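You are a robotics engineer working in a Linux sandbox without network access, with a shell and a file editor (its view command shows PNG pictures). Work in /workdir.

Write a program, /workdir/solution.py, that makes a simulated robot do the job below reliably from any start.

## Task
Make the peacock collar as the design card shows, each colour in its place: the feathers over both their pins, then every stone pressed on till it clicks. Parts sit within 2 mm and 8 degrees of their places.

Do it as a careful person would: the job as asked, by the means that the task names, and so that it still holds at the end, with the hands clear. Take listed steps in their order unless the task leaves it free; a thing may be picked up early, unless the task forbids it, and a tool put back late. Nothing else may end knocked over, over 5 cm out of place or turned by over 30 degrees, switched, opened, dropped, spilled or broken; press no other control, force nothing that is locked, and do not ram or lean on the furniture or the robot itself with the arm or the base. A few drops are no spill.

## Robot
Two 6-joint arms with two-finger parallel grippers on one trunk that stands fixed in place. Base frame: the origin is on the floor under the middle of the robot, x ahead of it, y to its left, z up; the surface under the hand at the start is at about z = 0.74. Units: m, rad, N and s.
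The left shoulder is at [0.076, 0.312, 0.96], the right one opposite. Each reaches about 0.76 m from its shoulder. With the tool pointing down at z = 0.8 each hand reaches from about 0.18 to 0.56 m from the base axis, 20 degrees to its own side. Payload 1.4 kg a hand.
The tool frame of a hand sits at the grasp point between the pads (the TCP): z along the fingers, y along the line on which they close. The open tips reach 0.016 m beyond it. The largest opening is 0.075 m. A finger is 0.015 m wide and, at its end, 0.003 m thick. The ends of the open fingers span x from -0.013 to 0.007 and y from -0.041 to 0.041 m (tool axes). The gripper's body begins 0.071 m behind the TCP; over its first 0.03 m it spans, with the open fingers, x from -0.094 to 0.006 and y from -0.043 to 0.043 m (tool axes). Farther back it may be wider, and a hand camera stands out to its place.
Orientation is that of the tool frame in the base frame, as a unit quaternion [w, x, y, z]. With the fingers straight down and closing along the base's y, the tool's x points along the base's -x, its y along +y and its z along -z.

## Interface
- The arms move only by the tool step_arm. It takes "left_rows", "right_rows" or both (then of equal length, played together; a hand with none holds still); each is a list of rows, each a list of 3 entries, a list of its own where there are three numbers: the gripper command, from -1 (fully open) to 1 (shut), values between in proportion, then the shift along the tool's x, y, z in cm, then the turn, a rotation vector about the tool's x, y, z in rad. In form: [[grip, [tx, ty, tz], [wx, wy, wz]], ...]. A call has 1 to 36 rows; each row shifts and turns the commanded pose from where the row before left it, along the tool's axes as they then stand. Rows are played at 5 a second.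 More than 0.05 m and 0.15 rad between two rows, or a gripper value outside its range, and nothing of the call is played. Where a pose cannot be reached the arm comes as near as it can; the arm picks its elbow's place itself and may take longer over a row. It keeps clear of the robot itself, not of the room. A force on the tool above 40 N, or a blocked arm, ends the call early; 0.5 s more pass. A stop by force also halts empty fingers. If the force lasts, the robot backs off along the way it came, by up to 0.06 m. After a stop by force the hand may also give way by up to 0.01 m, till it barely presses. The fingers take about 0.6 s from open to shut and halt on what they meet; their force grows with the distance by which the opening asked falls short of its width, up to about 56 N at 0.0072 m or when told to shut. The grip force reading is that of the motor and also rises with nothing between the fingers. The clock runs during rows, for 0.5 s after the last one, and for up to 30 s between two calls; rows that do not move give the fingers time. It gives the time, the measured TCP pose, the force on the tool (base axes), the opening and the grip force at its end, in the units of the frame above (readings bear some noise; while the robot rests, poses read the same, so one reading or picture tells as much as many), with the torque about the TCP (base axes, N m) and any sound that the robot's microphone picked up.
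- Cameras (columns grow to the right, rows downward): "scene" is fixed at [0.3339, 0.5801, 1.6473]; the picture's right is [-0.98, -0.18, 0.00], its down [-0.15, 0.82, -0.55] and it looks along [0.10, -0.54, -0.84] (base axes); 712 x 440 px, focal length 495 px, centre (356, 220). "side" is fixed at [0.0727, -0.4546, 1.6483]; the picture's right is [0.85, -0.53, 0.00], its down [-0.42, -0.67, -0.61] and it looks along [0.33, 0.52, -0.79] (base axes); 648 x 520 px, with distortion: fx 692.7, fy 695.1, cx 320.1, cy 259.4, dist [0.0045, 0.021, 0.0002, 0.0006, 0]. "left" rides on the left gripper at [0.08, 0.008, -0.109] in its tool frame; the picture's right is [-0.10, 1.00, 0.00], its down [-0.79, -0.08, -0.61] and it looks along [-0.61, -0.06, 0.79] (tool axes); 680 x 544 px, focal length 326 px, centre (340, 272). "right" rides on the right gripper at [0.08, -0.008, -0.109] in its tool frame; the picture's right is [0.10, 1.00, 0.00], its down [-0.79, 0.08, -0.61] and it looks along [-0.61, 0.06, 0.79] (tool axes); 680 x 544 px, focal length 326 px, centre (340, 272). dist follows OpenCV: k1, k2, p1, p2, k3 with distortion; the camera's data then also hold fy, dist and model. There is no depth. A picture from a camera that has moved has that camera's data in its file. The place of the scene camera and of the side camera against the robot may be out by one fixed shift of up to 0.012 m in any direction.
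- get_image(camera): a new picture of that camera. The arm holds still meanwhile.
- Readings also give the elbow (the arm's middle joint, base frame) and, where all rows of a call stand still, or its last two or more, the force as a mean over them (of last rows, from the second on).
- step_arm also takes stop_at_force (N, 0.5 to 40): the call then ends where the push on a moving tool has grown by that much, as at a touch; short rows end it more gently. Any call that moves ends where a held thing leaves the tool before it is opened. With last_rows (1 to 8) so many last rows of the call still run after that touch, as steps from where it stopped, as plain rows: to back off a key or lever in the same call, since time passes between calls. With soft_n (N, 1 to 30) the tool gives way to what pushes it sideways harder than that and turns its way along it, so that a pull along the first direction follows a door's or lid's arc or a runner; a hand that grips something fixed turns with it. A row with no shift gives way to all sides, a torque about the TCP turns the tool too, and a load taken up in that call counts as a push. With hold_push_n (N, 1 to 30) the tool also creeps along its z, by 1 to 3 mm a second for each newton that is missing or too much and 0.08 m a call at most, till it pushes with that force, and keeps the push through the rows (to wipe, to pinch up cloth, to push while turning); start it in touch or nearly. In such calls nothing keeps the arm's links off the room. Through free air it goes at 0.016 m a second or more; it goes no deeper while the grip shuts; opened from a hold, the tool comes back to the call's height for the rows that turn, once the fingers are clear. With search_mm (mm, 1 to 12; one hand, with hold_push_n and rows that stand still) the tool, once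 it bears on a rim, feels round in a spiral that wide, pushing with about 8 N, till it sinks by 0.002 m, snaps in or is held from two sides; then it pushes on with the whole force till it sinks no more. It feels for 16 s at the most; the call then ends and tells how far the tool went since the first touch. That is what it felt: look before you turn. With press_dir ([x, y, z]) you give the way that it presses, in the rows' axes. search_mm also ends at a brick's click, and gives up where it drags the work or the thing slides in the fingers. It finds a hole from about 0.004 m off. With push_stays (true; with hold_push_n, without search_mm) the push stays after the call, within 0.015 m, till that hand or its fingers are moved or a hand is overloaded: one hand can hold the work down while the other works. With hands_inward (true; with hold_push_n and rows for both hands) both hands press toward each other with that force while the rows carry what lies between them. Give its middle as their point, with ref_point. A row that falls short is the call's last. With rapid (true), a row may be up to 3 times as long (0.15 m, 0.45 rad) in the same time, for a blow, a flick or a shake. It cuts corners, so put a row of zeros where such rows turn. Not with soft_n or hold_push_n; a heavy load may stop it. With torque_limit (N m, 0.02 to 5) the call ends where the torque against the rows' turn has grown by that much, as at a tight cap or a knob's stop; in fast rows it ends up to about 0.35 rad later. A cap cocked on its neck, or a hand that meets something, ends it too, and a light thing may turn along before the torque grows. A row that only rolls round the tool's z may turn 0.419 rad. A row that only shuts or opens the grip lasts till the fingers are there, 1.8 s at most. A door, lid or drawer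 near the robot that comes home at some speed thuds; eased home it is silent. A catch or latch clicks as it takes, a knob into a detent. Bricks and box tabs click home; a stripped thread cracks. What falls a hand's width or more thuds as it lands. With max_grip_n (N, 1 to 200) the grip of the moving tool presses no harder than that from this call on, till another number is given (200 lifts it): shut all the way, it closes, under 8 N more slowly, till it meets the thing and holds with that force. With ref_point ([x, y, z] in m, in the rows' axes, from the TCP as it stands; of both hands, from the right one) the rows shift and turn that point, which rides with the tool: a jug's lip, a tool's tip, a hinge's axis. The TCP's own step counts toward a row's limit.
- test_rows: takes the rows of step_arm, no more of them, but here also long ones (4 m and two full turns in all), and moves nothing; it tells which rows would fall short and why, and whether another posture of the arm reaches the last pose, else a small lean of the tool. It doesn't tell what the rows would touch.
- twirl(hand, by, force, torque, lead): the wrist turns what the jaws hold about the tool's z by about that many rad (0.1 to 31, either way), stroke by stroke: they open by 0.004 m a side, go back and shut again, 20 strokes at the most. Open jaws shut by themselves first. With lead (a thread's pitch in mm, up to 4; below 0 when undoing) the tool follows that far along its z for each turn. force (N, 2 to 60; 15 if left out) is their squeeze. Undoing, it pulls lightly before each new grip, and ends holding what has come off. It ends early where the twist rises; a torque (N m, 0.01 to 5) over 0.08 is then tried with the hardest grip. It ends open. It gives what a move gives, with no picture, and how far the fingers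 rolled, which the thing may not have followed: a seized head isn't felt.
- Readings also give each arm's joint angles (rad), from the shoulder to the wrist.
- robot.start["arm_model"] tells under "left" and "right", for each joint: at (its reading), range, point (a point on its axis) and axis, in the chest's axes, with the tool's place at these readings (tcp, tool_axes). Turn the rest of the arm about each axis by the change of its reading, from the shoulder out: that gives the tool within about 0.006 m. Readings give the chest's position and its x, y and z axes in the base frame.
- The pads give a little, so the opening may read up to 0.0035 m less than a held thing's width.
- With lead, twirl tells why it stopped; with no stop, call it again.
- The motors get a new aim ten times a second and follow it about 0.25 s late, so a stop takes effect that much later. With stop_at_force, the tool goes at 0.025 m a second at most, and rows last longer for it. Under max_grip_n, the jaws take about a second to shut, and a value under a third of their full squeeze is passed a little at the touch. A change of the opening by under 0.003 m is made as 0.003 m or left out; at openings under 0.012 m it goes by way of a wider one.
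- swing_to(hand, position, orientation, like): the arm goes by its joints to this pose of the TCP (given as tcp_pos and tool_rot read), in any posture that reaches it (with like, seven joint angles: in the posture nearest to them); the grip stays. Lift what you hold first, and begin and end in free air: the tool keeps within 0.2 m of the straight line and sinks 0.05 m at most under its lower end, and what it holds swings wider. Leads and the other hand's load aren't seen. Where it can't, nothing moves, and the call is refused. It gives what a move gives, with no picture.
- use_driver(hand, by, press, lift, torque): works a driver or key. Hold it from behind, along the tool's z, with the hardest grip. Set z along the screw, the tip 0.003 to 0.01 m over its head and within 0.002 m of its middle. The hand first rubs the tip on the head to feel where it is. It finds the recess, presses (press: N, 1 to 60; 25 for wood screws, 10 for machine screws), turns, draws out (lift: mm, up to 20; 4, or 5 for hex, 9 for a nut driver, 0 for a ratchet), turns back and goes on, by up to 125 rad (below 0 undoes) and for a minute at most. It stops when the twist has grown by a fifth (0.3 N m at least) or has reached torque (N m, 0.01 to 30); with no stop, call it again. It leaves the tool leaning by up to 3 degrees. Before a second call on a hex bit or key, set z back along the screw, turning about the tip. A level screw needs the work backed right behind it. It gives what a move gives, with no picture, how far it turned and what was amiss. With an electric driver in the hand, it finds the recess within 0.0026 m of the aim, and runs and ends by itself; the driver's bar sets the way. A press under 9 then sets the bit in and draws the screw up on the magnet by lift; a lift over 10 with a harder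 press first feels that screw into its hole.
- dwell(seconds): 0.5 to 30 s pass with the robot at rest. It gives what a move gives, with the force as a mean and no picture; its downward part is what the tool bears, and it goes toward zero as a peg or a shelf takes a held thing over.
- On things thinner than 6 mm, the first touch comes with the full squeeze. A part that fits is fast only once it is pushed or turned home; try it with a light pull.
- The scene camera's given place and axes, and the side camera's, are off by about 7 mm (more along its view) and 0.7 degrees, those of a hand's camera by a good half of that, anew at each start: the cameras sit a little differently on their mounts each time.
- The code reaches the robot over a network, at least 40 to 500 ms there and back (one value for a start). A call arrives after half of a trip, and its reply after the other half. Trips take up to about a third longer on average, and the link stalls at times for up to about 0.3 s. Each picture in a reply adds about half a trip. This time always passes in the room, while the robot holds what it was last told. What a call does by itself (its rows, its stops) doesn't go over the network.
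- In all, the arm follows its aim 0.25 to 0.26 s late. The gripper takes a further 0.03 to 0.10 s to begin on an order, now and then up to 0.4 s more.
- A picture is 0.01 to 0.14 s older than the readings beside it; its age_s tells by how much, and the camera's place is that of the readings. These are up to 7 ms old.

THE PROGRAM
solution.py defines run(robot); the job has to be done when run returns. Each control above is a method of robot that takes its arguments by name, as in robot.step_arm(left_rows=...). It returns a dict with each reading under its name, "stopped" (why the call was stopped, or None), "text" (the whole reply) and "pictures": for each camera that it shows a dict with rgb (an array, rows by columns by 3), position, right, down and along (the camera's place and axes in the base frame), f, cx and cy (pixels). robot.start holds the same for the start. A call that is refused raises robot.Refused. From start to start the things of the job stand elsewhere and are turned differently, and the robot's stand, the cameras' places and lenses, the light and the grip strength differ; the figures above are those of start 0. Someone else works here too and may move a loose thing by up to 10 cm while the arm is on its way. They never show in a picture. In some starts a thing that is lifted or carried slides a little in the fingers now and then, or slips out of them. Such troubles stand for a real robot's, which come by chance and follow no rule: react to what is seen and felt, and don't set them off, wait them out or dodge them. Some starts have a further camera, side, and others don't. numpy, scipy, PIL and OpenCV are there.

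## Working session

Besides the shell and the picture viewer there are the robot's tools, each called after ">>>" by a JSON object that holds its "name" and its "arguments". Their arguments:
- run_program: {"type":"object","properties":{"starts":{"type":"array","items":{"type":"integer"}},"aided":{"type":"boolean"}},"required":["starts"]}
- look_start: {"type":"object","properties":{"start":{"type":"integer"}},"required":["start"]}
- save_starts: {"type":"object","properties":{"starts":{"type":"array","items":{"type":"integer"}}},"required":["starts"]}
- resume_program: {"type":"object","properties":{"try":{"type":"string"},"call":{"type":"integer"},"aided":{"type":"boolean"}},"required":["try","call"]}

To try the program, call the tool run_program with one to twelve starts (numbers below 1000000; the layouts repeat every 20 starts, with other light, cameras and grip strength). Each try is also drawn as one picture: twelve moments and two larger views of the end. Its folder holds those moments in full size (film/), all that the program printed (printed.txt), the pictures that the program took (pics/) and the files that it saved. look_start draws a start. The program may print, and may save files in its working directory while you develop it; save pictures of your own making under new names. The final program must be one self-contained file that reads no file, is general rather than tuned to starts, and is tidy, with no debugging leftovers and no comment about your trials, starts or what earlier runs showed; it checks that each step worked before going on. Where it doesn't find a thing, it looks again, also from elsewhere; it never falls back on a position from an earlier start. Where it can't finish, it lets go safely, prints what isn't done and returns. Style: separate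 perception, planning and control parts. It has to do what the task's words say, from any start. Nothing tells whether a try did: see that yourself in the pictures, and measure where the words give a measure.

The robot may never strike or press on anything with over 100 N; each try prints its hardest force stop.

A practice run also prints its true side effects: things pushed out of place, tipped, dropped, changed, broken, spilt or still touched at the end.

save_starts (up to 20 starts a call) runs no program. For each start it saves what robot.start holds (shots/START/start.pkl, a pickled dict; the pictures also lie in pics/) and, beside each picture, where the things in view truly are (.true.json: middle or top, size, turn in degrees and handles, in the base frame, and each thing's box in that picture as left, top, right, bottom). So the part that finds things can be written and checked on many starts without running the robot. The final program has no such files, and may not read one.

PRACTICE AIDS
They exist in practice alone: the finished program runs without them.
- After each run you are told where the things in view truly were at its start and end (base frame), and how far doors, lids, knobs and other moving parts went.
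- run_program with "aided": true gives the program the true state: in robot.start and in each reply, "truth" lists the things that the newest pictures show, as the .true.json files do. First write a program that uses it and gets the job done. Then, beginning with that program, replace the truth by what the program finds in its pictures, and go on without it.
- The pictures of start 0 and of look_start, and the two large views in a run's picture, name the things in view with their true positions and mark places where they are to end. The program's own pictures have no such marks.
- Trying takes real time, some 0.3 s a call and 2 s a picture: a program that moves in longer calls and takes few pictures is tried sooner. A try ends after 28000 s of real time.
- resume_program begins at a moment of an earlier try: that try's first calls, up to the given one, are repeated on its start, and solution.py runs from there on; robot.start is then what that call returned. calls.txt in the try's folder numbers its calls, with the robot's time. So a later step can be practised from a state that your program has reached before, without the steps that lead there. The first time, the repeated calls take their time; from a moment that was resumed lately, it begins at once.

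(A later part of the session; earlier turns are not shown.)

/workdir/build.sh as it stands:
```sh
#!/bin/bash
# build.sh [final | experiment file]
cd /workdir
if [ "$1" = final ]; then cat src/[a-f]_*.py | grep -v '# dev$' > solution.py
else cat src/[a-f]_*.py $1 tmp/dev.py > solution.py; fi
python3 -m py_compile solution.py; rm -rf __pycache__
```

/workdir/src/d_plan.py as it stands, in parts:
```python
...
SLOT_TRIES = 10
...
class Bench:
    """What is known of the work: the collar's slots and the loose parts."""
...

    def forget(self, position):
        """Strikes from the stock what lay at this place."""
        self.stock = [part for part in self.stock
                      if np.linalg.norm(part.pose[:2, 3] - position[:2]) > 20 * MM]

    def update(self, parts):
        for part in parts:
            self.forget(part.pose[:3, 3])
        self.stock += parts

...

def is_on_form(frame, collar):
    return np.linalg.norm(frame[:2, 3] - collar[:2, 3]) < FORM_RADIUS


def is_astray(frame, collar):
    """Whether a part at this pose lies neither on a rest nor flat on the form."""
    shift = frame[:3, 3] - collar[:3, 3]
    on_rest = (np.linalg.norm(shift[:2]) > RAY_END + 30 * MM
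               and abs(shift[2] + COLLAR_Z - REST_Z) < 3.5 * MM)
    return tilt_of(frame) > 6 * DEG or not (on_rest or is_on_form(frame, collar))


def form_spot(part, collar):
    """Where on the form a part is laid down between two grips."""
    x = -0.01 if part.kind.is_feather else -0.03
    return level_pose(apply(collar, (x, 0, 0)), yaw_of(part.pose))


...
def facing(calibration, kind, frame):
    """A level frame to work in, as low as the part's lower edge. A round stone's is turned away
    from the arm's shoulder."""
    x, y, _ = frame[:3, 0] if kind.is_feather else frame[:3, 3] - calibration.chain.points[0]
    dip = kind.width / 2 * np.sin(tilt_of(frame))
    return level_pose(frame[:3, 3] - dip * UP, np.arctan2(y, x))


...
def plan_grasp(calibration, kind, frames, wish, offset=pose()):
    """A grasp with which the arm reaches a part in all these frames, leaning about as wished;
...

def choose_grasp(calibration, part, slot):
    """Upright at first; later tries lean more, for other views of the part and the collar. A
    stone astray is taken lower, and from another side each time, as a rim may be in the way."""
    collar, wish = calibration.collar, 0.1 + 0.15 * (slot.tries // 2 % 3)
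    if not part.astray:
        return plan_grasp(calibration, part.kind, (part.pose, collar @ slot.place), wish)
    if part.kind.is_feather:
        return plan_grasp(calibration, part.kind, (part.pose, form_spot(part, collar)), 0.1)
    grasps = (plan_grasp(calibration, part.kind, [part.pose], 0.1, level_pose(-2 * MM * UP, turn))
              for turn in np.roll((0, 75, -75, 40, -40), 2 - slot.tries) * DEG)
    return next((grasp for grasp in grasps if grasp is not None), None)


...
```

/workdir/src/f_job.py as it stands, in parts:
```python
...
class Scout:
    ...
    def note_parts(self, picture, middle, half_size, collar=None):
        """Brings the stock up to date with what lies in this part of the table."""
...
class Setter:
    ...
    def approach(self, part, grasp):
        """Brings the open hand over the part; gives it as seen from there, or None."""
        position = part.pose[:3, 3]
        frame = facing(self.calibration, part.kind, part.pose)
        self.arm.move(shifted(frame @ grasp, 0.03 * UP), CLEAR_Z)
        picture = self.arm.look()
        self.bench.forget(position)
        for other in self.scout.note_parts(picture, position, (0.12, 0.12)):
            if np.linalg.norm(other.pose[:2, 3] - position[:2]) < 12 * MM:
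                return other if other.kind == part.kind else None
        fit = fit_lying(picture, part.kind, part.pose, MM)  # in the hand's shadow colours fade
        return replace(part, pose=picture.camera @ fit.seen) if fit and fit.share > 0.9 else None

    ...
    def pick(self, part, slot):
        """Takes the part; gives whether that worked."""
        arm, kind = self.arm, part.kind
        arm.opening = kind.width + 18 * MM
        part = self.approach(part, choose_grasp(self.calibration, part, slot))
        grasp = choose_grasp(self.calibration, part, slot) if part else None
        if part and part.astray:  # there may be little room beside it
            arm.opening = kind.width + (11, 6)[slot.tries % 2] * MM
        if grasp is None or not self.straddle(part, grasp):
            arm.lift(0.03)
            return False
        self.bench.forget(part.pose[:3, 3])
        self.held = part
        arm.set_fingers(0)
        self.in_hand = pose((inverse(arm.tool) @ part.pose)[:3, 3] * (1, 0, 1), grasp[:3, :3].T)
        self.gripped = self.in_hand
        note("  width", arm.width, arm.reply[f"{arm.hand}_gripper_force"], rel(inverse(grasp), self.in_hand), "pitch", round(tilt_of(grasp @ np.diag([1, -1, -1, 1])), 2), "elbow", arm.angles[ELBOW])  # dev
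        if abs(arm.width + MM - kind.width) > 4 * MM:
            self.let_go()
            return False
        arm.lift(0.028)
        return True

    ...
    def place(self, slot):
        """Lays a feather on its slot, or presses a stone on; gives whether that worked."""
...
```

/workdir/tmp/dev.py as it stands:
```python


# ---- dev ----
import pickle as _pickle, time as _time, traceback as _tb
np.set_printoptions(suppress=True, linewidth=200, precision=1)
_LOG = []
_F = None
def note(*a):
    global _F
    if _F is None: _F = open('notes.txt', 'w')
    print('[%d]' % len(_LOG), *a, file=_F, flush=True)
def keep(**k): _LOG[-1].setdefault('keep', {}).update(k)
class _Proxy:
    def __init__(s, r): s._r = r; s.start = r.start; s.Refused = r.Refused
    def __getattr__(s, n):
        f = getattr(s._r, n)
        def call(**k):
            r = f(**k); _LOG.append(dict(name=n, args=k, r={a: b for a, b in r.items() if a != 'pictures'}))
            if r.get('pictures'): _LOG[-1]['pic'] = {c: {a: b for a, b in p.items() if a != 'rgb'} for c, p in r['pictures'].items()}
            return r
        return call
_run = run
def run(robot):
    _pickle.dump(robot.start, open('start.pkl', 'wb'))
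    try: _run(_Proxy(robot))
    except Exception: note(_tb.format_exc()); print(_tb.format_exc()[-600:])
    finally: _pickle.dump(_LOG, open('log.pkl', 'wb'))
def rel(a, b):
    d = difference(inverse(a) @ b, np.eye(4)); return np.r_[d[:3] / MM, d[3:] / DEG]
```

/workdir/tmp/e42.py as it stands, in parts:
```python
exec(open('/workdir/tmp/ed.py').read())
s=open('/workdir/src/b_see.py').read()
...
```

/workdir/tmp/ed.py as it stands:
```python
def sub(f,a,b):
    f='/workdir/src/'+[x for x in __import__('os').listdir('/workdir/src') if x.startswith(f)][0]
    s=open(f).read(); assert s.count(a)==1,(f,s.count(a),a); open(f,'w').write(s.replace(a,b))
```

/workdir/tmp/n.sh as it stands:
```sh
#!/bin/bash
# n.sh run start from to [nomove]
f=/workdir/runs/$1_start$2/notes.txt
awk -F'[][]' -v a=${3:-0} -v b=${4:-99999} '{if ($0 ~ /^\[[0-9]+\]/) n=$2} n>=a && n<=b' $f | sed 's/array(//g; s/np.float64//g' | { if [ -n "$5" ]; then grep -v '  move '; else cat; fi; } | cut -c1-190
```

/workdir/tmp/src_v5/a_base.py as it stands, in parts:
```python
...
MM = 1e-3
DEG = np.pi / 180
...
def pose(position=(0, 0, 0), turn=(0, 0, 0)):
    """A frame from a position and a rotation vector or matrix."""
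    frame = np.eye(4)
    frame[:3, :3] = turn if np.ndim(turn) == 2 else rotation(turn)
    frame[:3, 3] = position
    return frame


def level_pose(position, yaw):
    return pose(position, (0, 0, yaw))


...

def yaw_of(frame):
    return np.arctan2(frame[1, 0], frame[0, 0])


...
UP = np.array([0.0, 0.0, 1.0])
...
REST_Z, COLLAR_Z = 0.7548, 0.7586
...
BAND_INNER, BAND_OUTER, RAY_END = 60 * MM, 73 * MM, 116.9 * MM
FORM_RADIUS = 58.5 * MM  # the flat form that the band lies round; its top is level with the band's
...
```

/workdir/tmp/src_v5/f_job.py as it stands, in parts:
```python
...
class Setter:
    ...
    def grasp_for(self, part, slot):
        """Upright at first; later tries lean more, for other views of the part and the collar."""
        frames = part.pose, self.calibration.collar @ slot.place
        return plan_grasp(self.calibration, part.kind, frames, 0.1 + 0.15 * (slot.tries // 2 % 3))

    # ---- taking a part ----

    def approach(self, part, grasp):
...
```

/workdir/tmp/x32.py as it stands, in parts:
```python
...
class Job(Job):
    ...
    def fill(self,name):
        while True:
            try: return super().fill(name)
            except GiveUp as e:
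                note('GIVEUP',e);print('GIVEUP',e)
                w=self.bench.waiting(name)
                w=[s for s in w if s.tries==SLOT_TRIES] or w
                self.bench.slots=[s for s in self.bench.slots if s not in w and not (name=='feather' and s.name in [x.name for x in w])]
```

View /workdir/tmp/a.png

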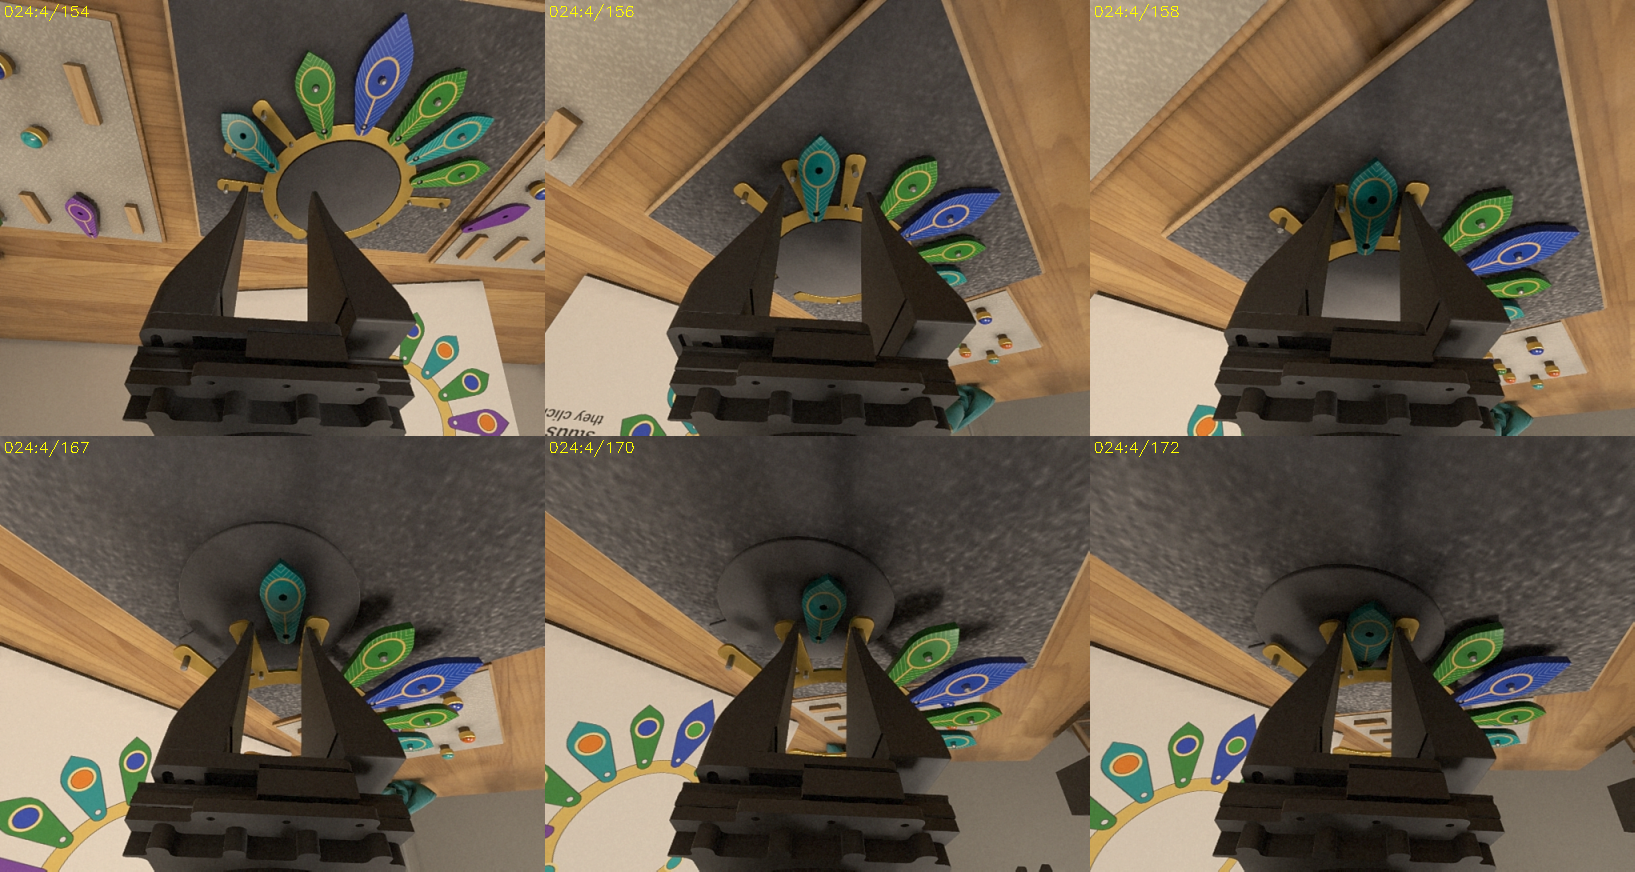

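```bash
cd /workdir && for s in 26 5; do tmp/n.sh 024 $s 0 900 x | grep "try [2-9]\|ASTRAY\|INTERR\|GIVEUP\|gone\|before grip.*F [2-9]\|width 0.0 " | cut -c1-130 | head -42; echo; done
```

```text
[39] INTERRUPTED dropped at row 14 of 20
[45]     purple feather 1.0 92 [412.7 115.7 755.7   0.    0.1 -47.2] ASTRAY
[45] == left purple feather on ray 1 try 2 from [412.7 115.7 755.7]
[47]     purple feather 1.0 92 [411.9 115.9 755.2  -0.1   0.2 -47.3] ASTRAY
[49]   before grip 1.0 92 [-1.1  0.   5.7] [ 0.8  0.4  0.3 -0.  -0.  -0.1] F 4.2
[58] == left purple feather on ray 1 try 3 from [392.1 -14.7 757.9]
[83] INTERRUPTED dropped at row 7 of 16
[89]     green feather 1.0 92 [401.7 143.8 740.3  -0.1   0.2  -5.1] ASTRAY
[91]     green feather 1.0 92 [401.7 144.1 739.5   0.    0.3  -5.2] ASTRAY
[93]   before grip 1.0 92 [ 0.5  0.8 16.3] [-0.3 -0.  -0.7 -0.   0.1  0.1] F 9.0
[96] == left green feather on ray 4 try 2 from [401.6 143.9 739. ]
[98]     green feather 1.0 92 [401.6 143.9 739.4  -0.    0.3  -5.2] ASTRAY
[100]   before grip 1.0 92 [-0.   0.9 16.4] [ 0.   0.1 -0.3 -0.1 -0.   0.1] F 9.9
[103] == left green feather on ray 4 try 3 from [402.2 143.5 739.1]
[105]     green feather 1.0 92 [402.1 143.5 739.9  -0.1   0.2  -5.2] ASTRAY
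[109]   before grip 1.0 92 [-0.4  0.6 16.3] [-0.5 -0.4 -0.8 -0.   0.2 -0.1] F 9.2
[110] == left green feather on ray 4 try 4 from [401.6 143.2 739.1]
[112]     green feather 1.0 92 [402.3 143.9 739.5  -0.    0.2  -5.1] ASTRAY
[114]   before grip 1.0 92 [ 1.7  0.8 16.5] [-0.3 -0.4 -0.2 -0.1 -0.  -0.1] F 9.3
[117] == left green feather on ray 4 try 5 from [401.3 143.1 738.8]
[119]     green feather 1.0 92 [402.  143.4 739.9  -0.    0.2  -5.2] ASTRAY
[121]   before grip 1.0 92 [ 0.3  0.2 16.3] [-0.4  0.2 -1.2  0.   0.2  0.1] F 9.2
[124] == left green feather on ray 4 try 6 from [402.  143.2 739. ]
[126]     green feather 1.0 92 [402.4 142.8 740.   -0.1   0.2  -5.3] ASTRAY
[128]   before grip 1.0 92 [ 0.4 -0.2 16.3] [-0.5  1.  -1.   0.   0.2  0.2] F 9.5
[131] == left green feather on ray 4 try 7 from [401.5 143.3 739.2]
[133]     green feather 1.0 92 [402.3 143.3 739.6  -0.1   0.1  -5.2] ASTRAY
[135]   before grip 1.0 92 [ 0.2  0.5 16.4] [-0.4 -0.2 -0.7 -0.1  0.2 -0. ] F 9.2
[138] == left green feather on ray 4 try 8 from [402.  143.4 739. ]
[140]     green feather 1.0 92 [401.7 143.5 739.6  -0.    0.3  -5.2] ASTRAY
[142]   before grip 1.0 92 [ 0.4  0.6 16.5] [ 0.3 -0.  -0.6 -0.  -0.  -0. ] F 9.0
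[145] == left green feather on ray 4 try 9 from [402.3 142.7 739.3]
[147]     green feather 1.0 92 [402.2 143.5 739.7  -0.    0.1  -5.2] ASTRAY
[154]     green feather 1.0 92 [402.5 143.  739.8  -0.1   0.1  -5.3] ASTRAY
[156]   before grip 1.0 92 [ 0.9  0.4 16.4] [-0.2 -0.2 -0.5 -0.1  0.2  0.1] F 9.7
[158]   before grip 1.0 92 [ 0.7 -0.4 16.3] [-1.1  0.2 -1.2 -0.   0.3  0.1] F 9.5
[159] GIVEUP the green feather on ray 4 does not go on
[161]     green feather 1.0 92 [402.2 143.3 739.9  -0.1   0.3  -5.3] ASTRAY
[163]   before grip 1.0 92 [ 0.5  0.7 16.4] [-0.5 -0.1 -0.9 -0.   0.1 -0. ] F 8.9
[165]   before grip 1.0 92 [ 0.2 -0.4 16.3] [-0.6  0.5 -1.2  0.   0.1  0.1] F 9.6
[166] == left green feather on ray 6 try 2 from [401.6 143.9 738.7]
[168]     green feather 1.0 92 [402.  143.1 739.5  -0.1   0.2  -5.2] ASTRAY

[136] INTERRUPTED dropped at row 3 of 13
[142]     teal feather 1.0 92 [ 400.4 -218.8  747.6   35.9    4.6   -8.7] ASTRAY
[142] == right teal feather on ray 7 try 2 from [ 400.4 -218.8  747.6]
[144]     teal feather 1.0 92 [ 399.7 -219.3  747.4   35.9    4.7   -8.7] ASTRAY
[149] == right teal feather on ray 7 try 3 from [ 399.5 -218.6  746.7]
[151]     teal feather 1.0 92 [ 399.7 -219.5  747.2   35.8    4.7   -8.8] ASTRAY
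[153]   before grip 1.0 92 [ 0.8 -0.  16.1] [ 0.1 -0.2 -0.8  0.1  0.1 -0.1] F 9.5
[156] == right teal feather on ray 7 try 4 from [ 399.5 -219.   746.5]
[158]     teal feather 1.0 92 [ 399.8 -219.6  747.1   35.7    4.7   -9. ] ASTRAY
[163] == right teal feather on ray 7 try 5 from [ 399.4 -219.1  746.3]
[165]     teal feather 1.0 92 [ 400.3 -219.   747.3   35.8    4.5   -8.9] ASTRAY
[167]   before grip 1.0 92 [ 2.2  0.4 16.2] [-0.2 -0.7 -0.6  0.   0.1 -0.2] F 9.8
[170] == right teal feather on ray 7 try 6 from [ 399.6 -219.2  746.3]
[172]     teal feather 1.0 92 [ 400.  -218.9  747.3   35.7    4.5   -9.1] ASTRAY
[174]   before grip 1.0 92 [ 0.4  0.4 16.3] [ 0.5 -0.8 -0.4  0.   0.  -0. ] F 8.8
[176]   before grip 1.0 92 [ 1.5 -0.  16. ] [-0.8 -0.5 -0.9  0.   0.2 -0.1] F 8.8
[177] == right teal feather on ray 7 try 7 from [ 399.1 -218.7  746.5]
[179]     teal feather 1.0 92 [ 399.6 -218.9  746.9   35.7    4.6   -9.1] ASTRAY
[184] == right teal feather on ray 7 try 8 from [ 400.1 -219.3  746.4]
[186]     teal feather 1.0 92 [ 399.8 -219.3  747.    35.6    4.6   -9.2] ASTRAY
[191] == right teal feather on ray 7 try 9 from [ 399.7 -219.1  746.4]
[193]     teal feather 1.0 92 [ 399.8 -219.1  746.7   35.6    4.5   -9.2] ASTRAY
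[200]     teal feather 1.0 92 [ 400.1 -219.1  747.3   35.5    4.4   -9.3] ASTRAY
[205] GIVEUP the teal feather on ray 7 does not go on
[216] INTERRUPTED dropped at row 7 of 16
[222]     green feather 1.0 92 [ 386.7 -259.1  748.6   -0.1    0.1   44.2] ASTRAY
[222] == right green feather on ray 8 try 2 from [ 386.7 -259.1  748.6]
[224]     green feather 1.0 92 [ 386.2 -260.1  747.7   -0.     0.2   44.1] ASTRAY
[224]     teal feather 0.94 83 [ 400.1 -218.5  748.    39.2    5.9   -7.1] ASTRAY
[226]   before grip 1.0 92 [-1.1  0.6  0.5] [ 0.8 -0.2  0.1  0.  -0.2  0.1] F 4.4
[233] == right green feather on ray 8 try 3 from [383.4 -65.3 758.6]
[249]     teal feather 1.0 92 [ 399.8 -219.6  747.8   38.4    6.    -7. ] ASTRAY
[251]   before grip 1.0 92 [-0.2 -0.1  0.4] [ 0.3 -0.3 -0.2 -0.1 -0.1 -0. ] F 2.1
[274] INTERRUPTED dropped at row 1 of 14
[291] INTERRUPTED dropped at row 3 of 13
[297]     teal feather 1.0 92 [ 402.9 -219.5  748.5   34.2    3.9  -10.4] ASTRAY
[308] INTERRUPTED dropped at row 7 of 15
[314]     teal feather 0.93 86 [ 403.2 -219.1  748.6   34.9    3.8  -10.9] ASTRAY
[314] == right orange stone on ray 9 try 2 from [ 298.2 -420.7  755.5]
[335]     teal feather 0.9 83 [ 401.5 -220.1  748.8   34.9    4.1  -10.7] ASTRAY
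[344] INTERRUPTED dropped at row 0 of 14
[350]     teal feather 0.9 83 [ 402.6 -219.6  749.4   34.4    3.9  -11. ] ASTRAY
```

```bash
cd /workdir && python3 - <<'E'
exec(open('tmp/ed.py').read())
sub('d','''    """Upright at first; later tries lean more, for other views of the part and the collar. A
    stone astray is taken lower, and from another side each time, as a rim may be in the way."""
    collar, wish = calibration.collar, 0.1 + 0.15 * (slot.tries // 2 % 3)
    if not part.astray:
        return plan_grasp(calibration, part.kind, (part.pose, collar @ slot.place), wish)
    if part.kind.is_feather:
        return plan_grasp(calibration, part.kind, (part.pose, form_spot(part, collar)), 0.1)
    grasps = (plan_grasp(calibration, part.kind, [part.pose], 0.1, level_pose(-2 * MM * UP, turn))
              for turn in np.roll((0, 75, -75, 40, -40), 2 - slot.tries) * DEG)
    return next((grasp for grasp in grasps if grasp is not None), None)
''','''    """Upright at first; later tries lean more, for other views of the part and the collar."""
    if part.astray:
        return rescue_grasp(calibration, part, slot.tries)
    frames = part.pose, calibration.collar @ slot.place
    return plan_grasp(calibration, part.kind, frames, 0.1 + 0.15 * (slot.tries // 2 % 3))
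''')
sub('d','''def choose_grasp(calibration, part, slot):''','''def rescue_grasp(calibration, part, tries):
    """A grasp that brings a fallen part to the form. A stone is taken lower than usual, and from
    another side each time, as a rim may be in the way. Near the collar the fingers stay above
    it, lest they catch it."""
    kind, collar = part.kind, calibration.collar
    rise, turns = (0, [0]) if kind.is_feather else (-2 * MM, (0, 75, -75, 40, -40))
    if distance_from(collar, part.pose) < RAY_END + kind.width:
        rise += max(0, collar[2, 3] + 2 * MM - facing(calibration, kind, part.pose)[2, 3])
    frames = part.pose, form_spot(part, collar)
    grasps = (plan_grasp(calibration, kind, frames, 0.1, level_pose(rise * UP, turn * DEG))
              for turn in np.roll(turns, 2 - tries))
    return next((grasp for grasp in grasps if grasp is not None), None)


def choose_grasp(calibration, part, slot):''')
sub('d','''def is_on_form(frame, collar):
    return np.linalg.norm(frame[:2, 3] - collar[:2, 3]) < FORM_RADIUS
''','''def is_on_form(frame, collar):
    return distance_from(collar, frame) < FORM_RADIUS
''')
sub('d','''    shift = frame[:3, 3] - collar[:3, 3]
    on_rest = (np.linalg.norm(shift[:2]) > RAY_END + 30 * MM
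               and abs(shift[2] + COLLAR_Z - REST_Z) < 3.5 * MM)
''','''    on_rest = (distance_from(collar, frame) > RAY_END + 30 * MM
               and abs(frame[2, 3] - collar[2, 3] + COLLAR_Z - REST_Z) < 3.5 * MM)
''')
sub('a','''def yaw_of(frame):''','''def distance_from(frame, other):
    """How far apart two frames are, seen from above."""
    return np.linalg.norm(frame[:2, 3] - other[:2, 3])


def yaw_of(frame):''')
sub('d','''    def forget(self, position):
        """Strikes from the stock what lay at this place."""
        self.stock = [part for part in self.stock
                      if np.linalg.norm(part.pose[:2, 3] - position[:2]) > 20 * MM]

    def update(self, parts):
        for part in parts:
            self.forget(part.pose[:3, 3])
''','''    def forget(self, frame):
        """Strikes from the stock what lay at this place."""
        self.stock = [part for part in self.stock if distance_from(frame, part.pose) > 20 * MM]

    def update(self, parts):
        for part in parts:
            self.forget(part.pose)
''')
sub('f','''        position = part.pose[:3, 3]
        frame = facing''','''        frame = facing''')
sub('f','''        self.bench.forget(position)
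        for other in self.scout.note_parts(picture, position, (0.12, 0.12)):
            if np.linalg.norm(other.pose[:2, 3] - position[:2]) < 12 * MM:''','''        self.bench.forget(part.pose)
        for other in self.scout.note_parts(picture, part.pose[:3, 3], (0.12, 0.12)):
            if distance_from(part.pose, other.pose) < 12 * MM:''')
sub('f','''        self.bench.forget(part.pose[:3, 3])
''','''        self.bench.forget(part.pose)
''')
sub('f','''        if abs(arm.width + MM - kind.width) > 4 * MM:''','''        if not -4.5 * MM < arm.width - kind.width < 0.3 * MM:  # it holds less or more than the part''')
E
cp tmp/x32.py tmp/x33.py; python3 - <<'E'
s=open('/workdir/tmp/x33.py').read()
s=s.replace("w=[s for s in w if s.tries==SLOT_TRIES] or w","""w=[s for s in w if s.tries==SLOT_TRIES][:1] or w
                bad=[p for p in self.bench.stock if p.astray and p.kind==w[0].kind]
                if 'collar is not' in str(e): raise
                for p in bad: BAD.append(p.pose)
                self.bench.stock=[p for p in self.bench.stock if p not in bad]""")
s+='''
BAD=[]
_upd=Bench.update
Bench.update=lambda s,parts:_upd(s,[p for p in parts if all(distance_from(p.pose,b)>0.015 for b in BAD)])
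'''
open('/workdir/tmp/x33.py','w').write(s)
E
./build.sh tmp/x33.py
```

```text
(no output)
```

>>> {"name": "run_program", "arguments": {"starts": [0,4,27,36,28,30], "aided": true}}

```text
start 0: the program ran to its end; ended at 1053 s after 717 calls; force stops 0; side effects: none; picture: runs/025_start0/film.png
truly, at the start (base frame, m): large feather drop middle [0.383, -0.164, 0.758], turned 178.0 degrees; feather drop middle [0.551, 0.279, 0.758], turned -180.0 degrees; feather drop middle [0.523, -0.267, 0.758], turned 178.0 degrees; feather drop middle [0.551, 0.384, 0.758], turned -180.0 degrees; feather drop middle [0.527, -0.162, 0.758], turned 178.0 degrees; feather drop middle [0.551, 0.228, 0.758], turned -180.0 degrees; feather drop middle [0.521, -0.318, 0.758], turned 178.0 degrees; feather drop middle [0.551, 0.333, 0.758], turned -180.0 degrees; feather drop middle [0.525, -0.213, 0.758], turned 178.0 degrees; snap stone middle [0.455, 0.28, 0.76], turned 90.0 degrees; snap stone middle [0.4, 0.23, 0.76], turned 90.0 degrees; snap stone middle [0.427, -0.261, 0.76], turned 88.0 degrees; snap stone middle [0.4, 0.325, 0.76], turned 90.0 degrees; snap stone middle [0.37, -0.309, 0.76], turned 88.0 degrees; snap stone middle [0.455, 0.23, 0.76], turned 90.0 degrees; snap stone middle [0.373, -0.214, 0.76], turned 88.0 degrees
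truly, at the end (base frame, m): large feather drop middle [0.395, 0.037, 0.762], turned 179.0 degrees; feather drop middle [0.465, 0.127, 0.762], turned 111.0 degrees; feather drop middle [0.409, -0.003, 0.762], turned -158.0 degrees; feather drop middle [0.433, 0.107, 0.762], turned 133.0 degrees; feather drop middle [0.44, -0.051, 0.759], turned -120.0 degrees; feather drop middle [0.411, 0.077, 0.762], turned 155.0 degrees; feather drop middle [0.462, -0.056, 0.763], turned -113.0 degrees; feather drop middle [0.502, 0.134, 0.762], turned 89.0 degrees; feather drop middle [0.498, -0.064, 0.762], turned -92.0 degrees; snap stone middle [0.392, 0.037, 0.771], turned -21.0 degrees; snap stone middle [0.402, 0.081, 0.771], turned 106.0 degrees; snap stone middle [0.419, -0.175, 0.753], turned 100.0 degrees; snap stone middle [0.427, 0.114, 0.771], turned -13.0 degrees; snap stone middle [0.498, -0.073, 0.771], turned 117.0 degrees; snap stone middle [0.462, 0.136, 0.771], turned 78.0 degrees; snap stone middle [0.421, -0.024, 0.761], turned 1.0 degrees
GIVEUP the teal feather on ray 7 does not go on
GIVEUP no blue stone is to be found within reach
The collar is finished.

start 4: the program ran to its end; ended at 914 s after 575 calls; force stops 0; side effects: none; picture: runs/025_start4/film.png
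truly, at the start (base frame, m): large feather drop middle [0.323, -0.281, 0.758], turned 177.0 degrees; feather drop middle [0.467, 0.18, 0.758], turned -179.0 degrees; feather drop middle [0.462, -0.384, 0.758], turned 177.0 degrees; feather drop middle [0.465, 0.285, 0.758], turned -179.0 degrees; feather drop middle [0.467, -0.279, 0.758], turned 177.0 degrees; feather drop middle [0.468, 0.129, 0.758], turned -179.0 degrees; feather drop middle [0.459, -0.435, 0.758], turned 177.0 degrees; feather drop middle [0.466, 0.234, 0.758], turned -179.0 degrees; feather drop middle [0.464, -0.33, 0.758], turned 177.0 degrees; snap stone middle [0.371, 0.181, 0.76], turned 91.0 degrees; snap stone middle [0.317, 0.129, 0.76], turned 91.0 degrees; snap stone middle [0.366, -0.378, 0.76], turned 87.0 degrees; snap stone middle [0.315, 0.224, 0.76], turned 91.0 degrees; snap stone middle [0.308, -0.425, 0.76], turned 87.0 degrees; snap stone middle [0.372, 0.131, 0.76], turned 91.0 degrees; snap stone middle [0.313, -0.33, 0.76], turned 87.0 degrees
truly, at the end (base frame, m): large feather drop middle [0.295, -0.066, 0.762], turned -179.0 degrees; feather drop middle [0.362, 0.027, 0.762], turned 114.0 degrees; feather drop middle [0.311, -0.106, 0.762], turned -156.0 degrees; feather drop middle [0.331, 0.006, 0.762], turned 135.0 degrees; feather drop middle [0.342, -0.139, 0.768], turned -129.0 degrees; feather drop middle [0.31, -0.025, 0.762], turned 157.0 degrees; feather drop middle [0.364, -0.156, 0.762], turned -112.0 degrees; feather drop middle [0.412, 0.118, 0.751], turned 138.0 degrees; feather drop middle [0.401, -0.163, 0.762], turned -90.0 degrees; snap stone middle [0.292, -0.065, 0.771], turned 56.0 degrees; snap stone middle [0.301, -0.021, 0.771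], turned 74.0 degrees; snap stone middle [0.36, -0.165, 0.771], turned 126.0 degrees; snap stone middle [0.324, 0.013, 0.771], turned 62.0 degrees; snap stone middle [0.401, -0.172, 0.771], turned 134.0 degrees; snap stone middle [0.358, 0.036, 0.771], turned 80.0 degrees; snap stone middle [0.304, -0.266, 0.753], turned -136.0 degrees
GIVEUP no purple feather is to be found within reach
GIVEUP no blue stone is to be found within reach
The collar is finished.

start 27: the program ran to its end; ended at 1955 s after 1159 calls; force stops 0; side effects: none; picture: runs/025_start27/film.png
truly, at the start (base frame, m): large feather drop middle [0.276, -0.145, 0.758], turned -177.0 degrees; feather drop middle [0.463, 0.358, 0.758], turned -177.0 degrees; feather drop middle [0.424, -0.235, 0.758], turned -177.0 degrees; feather drop middle [0.458, 0.463, 0.758], turned -177.0 degrees; feather drop middle [0.419, -0.13, 0.758], turned -177.0 degrees; feather drop middle [0.465, 0.307, 0.758], turned -177.0 degrees; feather drop middle [0.427, -0.286, 0.758], turned -177.0 degrees; feather drop middle [0.46, 0.412, 0.758], turned -177.0 degrees; feather drop middle [0.422, -0.181, 0.758], turned -177.0 degrees; snap stone middle [0.366, 0.355, 0.76], turned 93.0 degrees; snap stone middle [0.313, 0.303, 0.76], turned 93.0 degrees; snap stone middle [0.328, -0.237, 0.76], turned 93.0 degrees; snap stone middle [0.309, 0.398, 0.76], turned 93.0 degrees; snap stone middle [0.275, -0.29, 0.76], turned 93.0 degrees; snap stone middle [0.368, 0.305, 0.76], turned 93.0 degrees; snap stone middle [0.271, -0.195, 0.76], turned 93.0 degrees
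truly, at the end (base frame, m): large feather drop middle [0.295, 0.086, 0.762], turned 178.0 degrees; feather drop middle [0.31, 0.126, 0.762], turned 156.0 degrees; feather drop middle [0.309, 0.045, 0.762], turned -156.0 degrees; feather drop middle [0.332, 0.157, 0.762], turned 133.0 degrees; feather drop middle [0.331, 0.014, 0.762], turned -135.0 degrees; feather drop middle [0.351, 0.174, 0.765], turned 114.0 degrees; feather drop middle [0.362, -0.006, 0.762], turned -112.0 degrees; feather drop middle [0.401, 0.184, 0.762], turned 88.0 degrees; feather drop middle [0.399, -0.014, 0.762], turned -90.0 degrees; snap stone middle [0.315, 0.104, 0.764], turned -55.0 degrees; snap stone middle [0.301, 0.13, 0.771], turned 60.0 degrees; snap stone middle [0.358, -0.015, 0.771], turned 122.0 degrees; snap stone middle [0.325, 0.163, 0.771], turned 47.0 degrees; snap stone middle [0.324, 0.008, 0.771], turned -178.0 degrees; snap stone middle [0.301, 0.042, 0.771], turned 54.0 degrees; snap stone middle [0.316, 0.025, 0.765], turned 180.0 degrees
GIVEUP the green feather on ray 2 does not go on
GIVEUP no green stone is to be found within reach
The collar is finished.

start 36: the program ran to its end; ended at 714 s after 489 calls; force stops 0; side effects: none; picture: runs/025_start36/film.png
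truly, at the start (base frame, m): large feather drop middle [0.274, -0.176, 0.758], turned -179.0 degrees; feather drop middle [0.44, 0.288, 0.758], turned -180.0 degrees; feather drop middle [0.419, -0.271, 0.758], turned -179.0 degrees; feather drop middle [0.439, 0.393, 0.758], turned -180.0 degrees; feather drop middle [0.418, -0.166, 0.758], turned -179.0 degrees; feather drop middle [0.44, 0.237, 0.758], turned -180.0 degrees; feather drop middle [0.42, -0.322, 0.758], turned -179.0 degrees; feather drop middle [0.44, 0.342, 0.758], turned -180.0 degrees; feather drop middle [0.418, -0.217, 0.758], turned -179.0 degrees; snap stone middle [0.344, 0.289, 0.76], turned 90.0 degrees; snap stone middle [0.289, 0.239, 0.76], turned 90.0 degrees; snap stone middle [0.323, -0.27, 0.76], turned 91.0 degrees; snap stone middle [0.288, 0.334, 0.76], turned 90.0 degrees; snap stone middle [0.268, -0.321, 0.76], turned 91.0 degrees; snap stone middle [0.344, 0.239, 0.76], turned 90.0 degrees; snap stone middle [0.267, -0.226, 0.76], turned 91.0 degrees
truly, at the end (base frame, m): large feather drop middle [0.295, 0.033, 0.762], turned -180.0 degrees; feather drop middle [0.361, 0.126, 0.762], turned 113.0 degrees; feather drop middle [0.311, -0.006, 0.762], turned -155.0 degrees; feather drop middle [0.33, 0.105, 0.762], turned 135.0 degrees; feather drop middle [0.333, -0.037, 0.762], turned -134.0 degrees; feather drop middle [0.309, 0.074, 0.762], turned 158.0 degrees; feather drop middle [0.365, -0.057, 0.762], turned -111.0 degrees; feather drop middle [0.439, 0.315, 0.751], turned -169.0 degrees; feather drop middle [0.402, -0.063, 0.762], turned -88.0 degrees; snap stone middle [0.292, 0.033, 0.771], turned 45.0 degrees; snap stone middle [0.301, 0.077, 0.771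], turned -14.0 degrees; snap stone middle [0.362, -0.066, 0.771], turned 122.0 degrees; snap stone middle [0.288, 0.334, 0.76], turned 90.0 degrees; snap stone middle [0.327, -0.044, 0.771], turned 135.0 degrees; snap stone middle [0.358, 0.135, 0.771], turned 72.0 degrees; snap stone middle [0.302, -0.011, 0.771], turned 119.0 degrees
GIVEUP no purple feather is to be found within reach
The collar is finished.

start 28: the program ran to its end; ended at 1136 s after 767 calls; force stops 0; side effects: none; picture: runs/025_start28/film.png
truly, at the start (base frame, m): large feather drop middle [0.308, -0.339, 0.758], turned -175.0 degrees; feather drop middle [0.46, 0.143, 0.758], turned 175.0 degrees; feather drop middle [0.459, -0.424, 0.758], turned -175.0 degrees; feather drop middle [0.468, 0.248, 0.758], turned 175.0 degrees; feather drop middle [0.45, -0.319, 0.758], turned -175.0 degrees; feather drop middle [0.456, 0.093, 0.758], turned 175.0 degrees; feather drop middle [0.463, -0.475, 0.758], turned -175.0 degrees; feather drop middle [0.464, 0.197, 0.758], turned 175.0 degrees; feather drop middle [0.455, -0.37, 0.758], turned -175.0 degrees; snap stone middle [0.364, 0.153, 0.76], turned 85.0 degrees; snap stone middle [0.305, 0.108, 0.76], turned 85.0 degrees; snap stone middle [0.363, -0.43, 0.76], turned 95.0 degrees; snap stone middle [0.313, 0.202, 0.76], turned 85.0 degrees; snap stone middle [0.312, -0.484, 0.76], turned 95.0 degrees; snap stone middle [0.36, 0.103, 0.76], turned 85.0 degrees; snap stone middle [0.304, -0.39, 0.76], turned 95.0 degrees
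truly, at the end (base frame, m): large feather drop middle [0.308, -0.308, 0.751], turned -176.0 degrees; feather drop middle [0.361, 0.051, 0.751], turned 130.0 degrees; feather drop middle [0.372, -0.276, 0.743], turned -167.0 degrees; feather drop middle [0.337, -0.015, 0.763], turned 143.0 degrees; feather drop middle [0.36, -0.154, 0.767], turned -125.0 degrees; feather drop middle [0.365, 0.011, 0.763], turned 121.0 degrees; feather drop middle [0.394, -0.169, 0.767], turned -102.0 degrees; feather drop middle [0.4, 0.024, 0.762], turned 99.0 degrees; feather drop middle [0.432, -0.17, 0.767], turned -81.0 degrees; snap stone middle [0.363, 0.155, 0.76], turned 85.0 degrees; snap stone middle [0.36, 0.019, 0.771], turned 75.0 degrees; snap stone middle [0.362, -0.429, 0.76], turned 94.0 degrees; snap stone middle [0.33, -0.008, 0.772], turned 51.0 degrees; snap stone middle [0.355, -0.173, 0.776], turned 133.0 degrees; snap stone middle [0.314, 0.13, 0.753], turned 85.0 degrees; snap stone middle [0.392, -0.178, 0.776], turned 133.0 degrees
GIVEUP no green feather is to be found within reach
GIVEUP no orange stone is to be found within reach
The collar is finished.

start 30: the program ran to its end; ended at 790 s after 563 calls; force stops 0; side effects: none; picture: runs/025_start30/film.png
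truly, at the start (base frame, m): large feather drop middle [0.316, -0.222, 0.758], turned 175.0 degrees; feather drop middle [0.441, 0.238, 0.758], turned 175.0 degrees; feather drop middle [0.45, -0.332, 0.758], turned 175.0 degrees; feather drop middle [0.451, 0.343, 0.758], turned 175.0 degrees; feather drop middle [0.459, -0.227, 0.758], turned 175.0 degrees; feather drop middle [0.436, 0.187, 0.758], turned 175.0 degrees; feather drop middle [0.445, -0.382, 0.758], turned 175.0 degrees; feather drop middle [0.446, 0.292, 0.758], turned 175.0 degrees; feather drop middle [0.455, -0.278, 0.758], turned 175.0 degrees; snap stone middle [0.345, 0.249, 0.76], turned 85.0 degrees; snap stone middle [0.286, 0.205, 0.76], turned 85.0 degrees; snap stone middle [0.354, -0.321, 0.76], turned 85.0 degrees; snap stone middle [0.295, 0.299, 0.76], turned 85.0 degrees; snap stone middle [0.295, -0.365, 0.76], turned 85.0 degrees; snap stone middle [0.341, 0.2, 0.76], turned 85.0 degrees; snap stone middle [0.303, -0.271, 0.76], turned 85.0 degrees
truly, at the end (base frame, m): large feather drop middle [0.296, -0.013, 0.762], turned 179.0 degrees; feather drop middle [0.365, 0.077, 0.762], turned 111.0 degrees; feather drop middle [0.31, -0.053, 0.762], turned -157.0 degrees; feather drop middle [0.334, 0.057, 0.762], turned 132.0 degrees; feather drop middle [0.33, -0.084, 0.762], turned -134.0 degrees; feather drop middle [0.312, 0.027, 0.762], turned 155.0 degrees; feather drop middle [0.362, -0.106, 0.762], turned -113.0 degrees; feather drop middle [0.402, 0.084, 0.762], turned 88.0 degrees; feather drop middle [0.429, -0.185, 0.746], turned -176.0 degrees; snap stone middle [0.292, -0.013, 0.771], turned 40.0 degrees; snap stone middle [0.303, 0.031, 0.771], turned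 61.0 degrees; snap stone middle [0.402, -0.171, 0.747], turned -32.0 degrees; snap stone middle [0.327, 0.064, 0.771], turned 44.0 degrees; snap stone middle [0.324, -0.091, 0.771], turned 137.0 degrees; snap stone middle [0.362, 0.086, 0.771], turned 68.0 degrees; snap stone middle [0.301, -0.057, 0.771], turned 122.0 degrees
GIVEUP the purple feather on ray 9 does not go on
GIVEUP no blue stone is to be found within reach
The collar is finished.
```

```bash
cd /workdir && for s in 4 36 28; do tmp/n.sh 025 $s 0 2000 x | grep "try [2-9]\|ASTRAY\|INTERR\|GIVEUP\|gone\|before grip.*F [3-9]\|width 0.0 \|inspect\|sits.*None" | cut -c1-130 | head -44; echo; done
```

```text
[39] INTERRUPTED dropped at row 8 of 20
[105] INTERRUPTED dropped at row 1 of 14
[111] == right large blue feather on ray 5 try 2 from [ 324.8 -283.6  753.9]
[150] INTERRUPTED dropped at row 9 of 14
[189] INTERRUPTED the collar is not clear to see
[196] == right purple feather on ray 9 try 2 from [ 460.8 -334.1  753.7]
[225] == right purple feather on ray 9 try 3 from [ 462.  -334.5  754.1]
[241]     teal feather 1.0 92 [ 339.7 -152.3  761.5   28.6   14.8   52.1] ASTRAY
[241] == right teal feather on ray 7 try 2 from [ 339.7 -152.3  761.5]
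[243]     teal feather 1.0 92 [ 338.6 -152.2  762.6   28.8   15.6   51. ] ASTRAY
[245]   before grip 1.0 92 [-0.6 -0.6  4.4] [ 0.3 -0.3 -0.  -0.   0.1 -0.1] F 5.0
[283] GIVEUP no purple feather is to be found within reach
[283] == inspect
[370] INTERRUPTED dropped at row 1 of 17
[376]     teal stone 1.0 38 [316.8 238.6 746.9  -0.5  -0.3   0.3] ASTRAY
[376] == left teal stone on the band's left stud try 2 from [316.8 238.6 746.9]
[378]     teal stone 0.95 56 [316.6 238.2 746.7  -0.2  -0.1   0. ] ASTRAY
[380]   before grip 0.97 57 [0.4 0.1 7.6] [-0.   0.9 -0.3  0.1 -0.3 -0. ] F 8.2
[382]   before grip 0.95 56 [-0.3  0.2  7.6] [-0.4  0.6 -0.4  0.1 -0.4 -0. ] F 8.8
[383] == left teal stone on the band's left stud try 3 from [316.2 238.7 746.3]
[385]     teal stone 0.85 50 [316.2 238.1 746.5   0.1   0.2  -0. ] ASTRAY
[387]   before grip 0.9 53 [-0.8  0.3  0.7] [ 0.  -0.1  0.4  0.2 -0.2 -0. ] F 6.6
[394] == left teal stone on the band's left stud try 4 from [362.  -61.7 758.3]
[427] INTERRUPTED dropped at row 1 of 14
[433]     teal stone 0.97 57 [ 376.5 -338.5  750.8    0.     0.5    0.5] ASTRAY
[444] INTERRUPTED dropped at row 4 of 14
[450]     teal stone 1.0 38 [ 397.1 -260.6  747.2    0.1    0.2    0.1] ASTRAY
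[450] == right teal stone on the band's right stud try 2 from [ 397.1 -260.6  747.2]
[452]     teal stone 1.0 59 [ 397.8 -259.5  747.4    0.4   -0.    -0. ] ASTRAY
[461] == right teal stone on the band's right stud try 3 from [377.5 -69.  758.5]
[512] INTERRUPTED dropped at row 0 of 15
[518]     orange stone 1.0 26 [ 310.9 -429.4  760.    -0.    -0.    -0. ] ASTRAY
[518] == right orange stone on ray 9 try 2 from [ 310.9 -429.4  760. ]
[560]     orange stone 0.9 53 [359.9 229.  758.4   0.4  -0.    0.6] ASTRAY
[570] GIVEUP no blue stone is to be found within reach
[570] == inspect

[41] INTERRUPTED dropped at row 2 of 20
[205] GIVEUP no purple feather is to be found within reach
[205] == inspect
[254] INTERRUPTED dropped at row 7 of 12
[305] INTERRUPTED dropped at row 0 of 14
[311] == right blue stone on ray 6 try 2 from [ 255.6 -220.1  756.1]
[339] INTERRUPTED dropped at row 3 of 16
[345] == right orange stone on ray 7 try 2 from [ 268.7 -258.5  756.4]
[347]     orange stone 0.95 56 [ 269.  -261.6  750.7    0.4   -1.     0.1] ASTRAY
[356] == right orange stone on ray 7 try 3 from [357.5  39.8 760.2]
[358]     blue stone 0.95 56 [293.4  93.8 766.    0.2   0.7  -0. ] ASTRAY
[380] == left blue stone on ray 4 try 2 from [293.4  93.8 766. ]
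[382]     blue stone 0.95 56 [309.7  85.8 764.   -0.2   0.   -0. ] ASTRAY
[383] == left blue stone on ray 4 try 3 from [309.7  85.8 764. ]
[385]     blue stone 0.88 52 [310.4  87.3 761.7   0.2   0.3   0. ] ASTRAY
[387]   before grip 0.81 48 [1.  0.5 3.2] [ 0.3 -0.5  0.1 -0.2  0.2 -0. ] F 3.2
[394] == left blue stone on ray 4 try 4 from [372.3  34.6 758.3]
[459] INTERRUPTED dropped at row 1 of 14
[465] == right teal stone on the band's right stud try 2 from [ 312.7 -218.4  756.2]
[482] == inspect

[55] INTERRUPTED dropped at row 11 of 16
[61]     green feather 1.0 92 [365.2  -2.5 761.6 -27.5  23.1 -55.8] ASTRAY
[63]     green feather 1.0 92 [364.4  -3.7 762.8 -27.9  23.5 -55.3] ASTRAY
[70] == left green feather on ray 2 try 2 from [446.1  94.6 752.8]
[97] == left green feather on ray 2 try 3 from [444.1  95.4 753.3]
[99]     green feather 0.99 91 [370.8   2.7 755.1 -12.6  11.  -57.1] ASTRAY
[130] == left green feather on ray 4 try 2 from [370.8   2.7 755.1]
[132]     green feather 1.0 92 [359.4  12.8 758.4  -9.3   7.6 -53.8] ASTRAY
[133] == left green feather on ray 4 try 3 from [359.4  12.8 758.4]
[135]     green feather 1.0 92 [358.8  12.8 758.2  -9.4   7.6 -53.7] ASTRAY
[139]   width 0.0 41.5 [-2.6  0.  -3.9  0.   0.   0. ] pitch 0.3 elbow 1.801
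[142] == left green feather on ray 2 try 4 from [447.6  92.4 755. ]
[144]     green feather 1.0 92 [372.8  28.  753.2  -0.1  -0.2 -60.4] ASTRAY
[186] == left green feather on ray 4 try 4 from [372.8  28.  753.2]
[215] INTERRUPTED dropped at row 0 of 14
[236] INTERRUPTED dropped at row 7 of 17
[271] INTERRUPTED dropped at row 1 of 19
[277] == right green feather on ray 8 try 2 from [ 444.4 -476.2  753.4]
[302] INTERRUPTED dropped at row 14 of 22
[308]     purple feather 1.0 92 [ 430.7 -216.8  759.4   12.9   -1.1   83. ] ASTRAY
[308] == right purple feather on ray 9 try 2 from [ 430.7 -216.8  759.4]
[313]     purple feather 1.0 92 [ 432.4 -217.   754.5   11.8   -1.5   81.8] ASTRAY
[313] == right purple feather on ray 9 try 3 from [ 432.4 -217.   754.5]
[315]     purple feather 1.0 92 [ 434.1 -218.7  757.1   12.6   -2.    82.6] ASTRAY
[324] == right purple feather on ray 9 try 4 from [394.1 -71.8 759.9]
[328]   before grip 1.0 92 [-0.2 -0.7  1.7] [ 0.4 -0.4  0.3 -0.  -0.3 -0.1] F 5.2
[330]   before grip 1.0 92 [1.1 0.2 1.5] [ 0.3 -1.2  0.3 -0.1 -0.2 -0.1] F 3.0
[332]   before grip 1.0 92 [ 0.8 -0.3  1.5] [ 0.1 -0.2 -0.1 -0.  -0.2 -0. ] F 4.8
[334]   before grip 1.0 92 [-0.3  1.1  1.5] [-0.2 -0.4 -0.   0.  -0.1 -0.1] F 3.1
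[370]     large blue feather 0.99 91 [ 295.7 -315.8  750.5   -1.5    0.5    5.2] ASTRAY
[370] == right large blue feather on ray 5 try 2 from [ 295.7 -315.8  750.5]
[406] GIVEUP no green feather is to be found within reach
[406] == inspect
[446] INTERRUPTED dropped at row 1 of 9
[452]     blue stone 1.0 38 [315.8 135.2 747.6  -0.6   0.3   0. ] ASTRAY
[452] == left blue stone on ray 2 try 2 from [305.5 115.  753. ]
[454]     green feather 1.0 92 [353.5  59.6 744.1 -16.4  -9.7 -60.3] ASTRAY
[454]     blue stone 1.0 59 [315.5 133.9 745.7  -0.1  -0.5   0.1] ASTRAY
[458]   before grip 1.0 59 [ 0.  -0.7  1.9] [-0.6 -0.2 -0.2 -0.  -0.4 -0. ] F 3.5
[462]   before grip 0.97 57 [-0.2 -0.1  1.9] [ 0.  -0.5 -0.2  0.  -0.5  0. ] F 3.0
[464]   before grip 1.0 59 [-1.1  0.3  2. ] [-0.1 -0.4 -0.4 -0.  -0.4  0. ] F 3.0
[466]   before grip 1.0 59 [0.1 0.3 1.9] [-0.5 -0.4 -0.2  0.1 -0.4  0. ] F 3.2
[467] == left blue stone on ray 2 try 3 from [304.  113.1 752.8]
[469]     green feather 1.0 92 [353.3  60.4 744.4 -16.   -9.4 -60.2] ASTRAY
```

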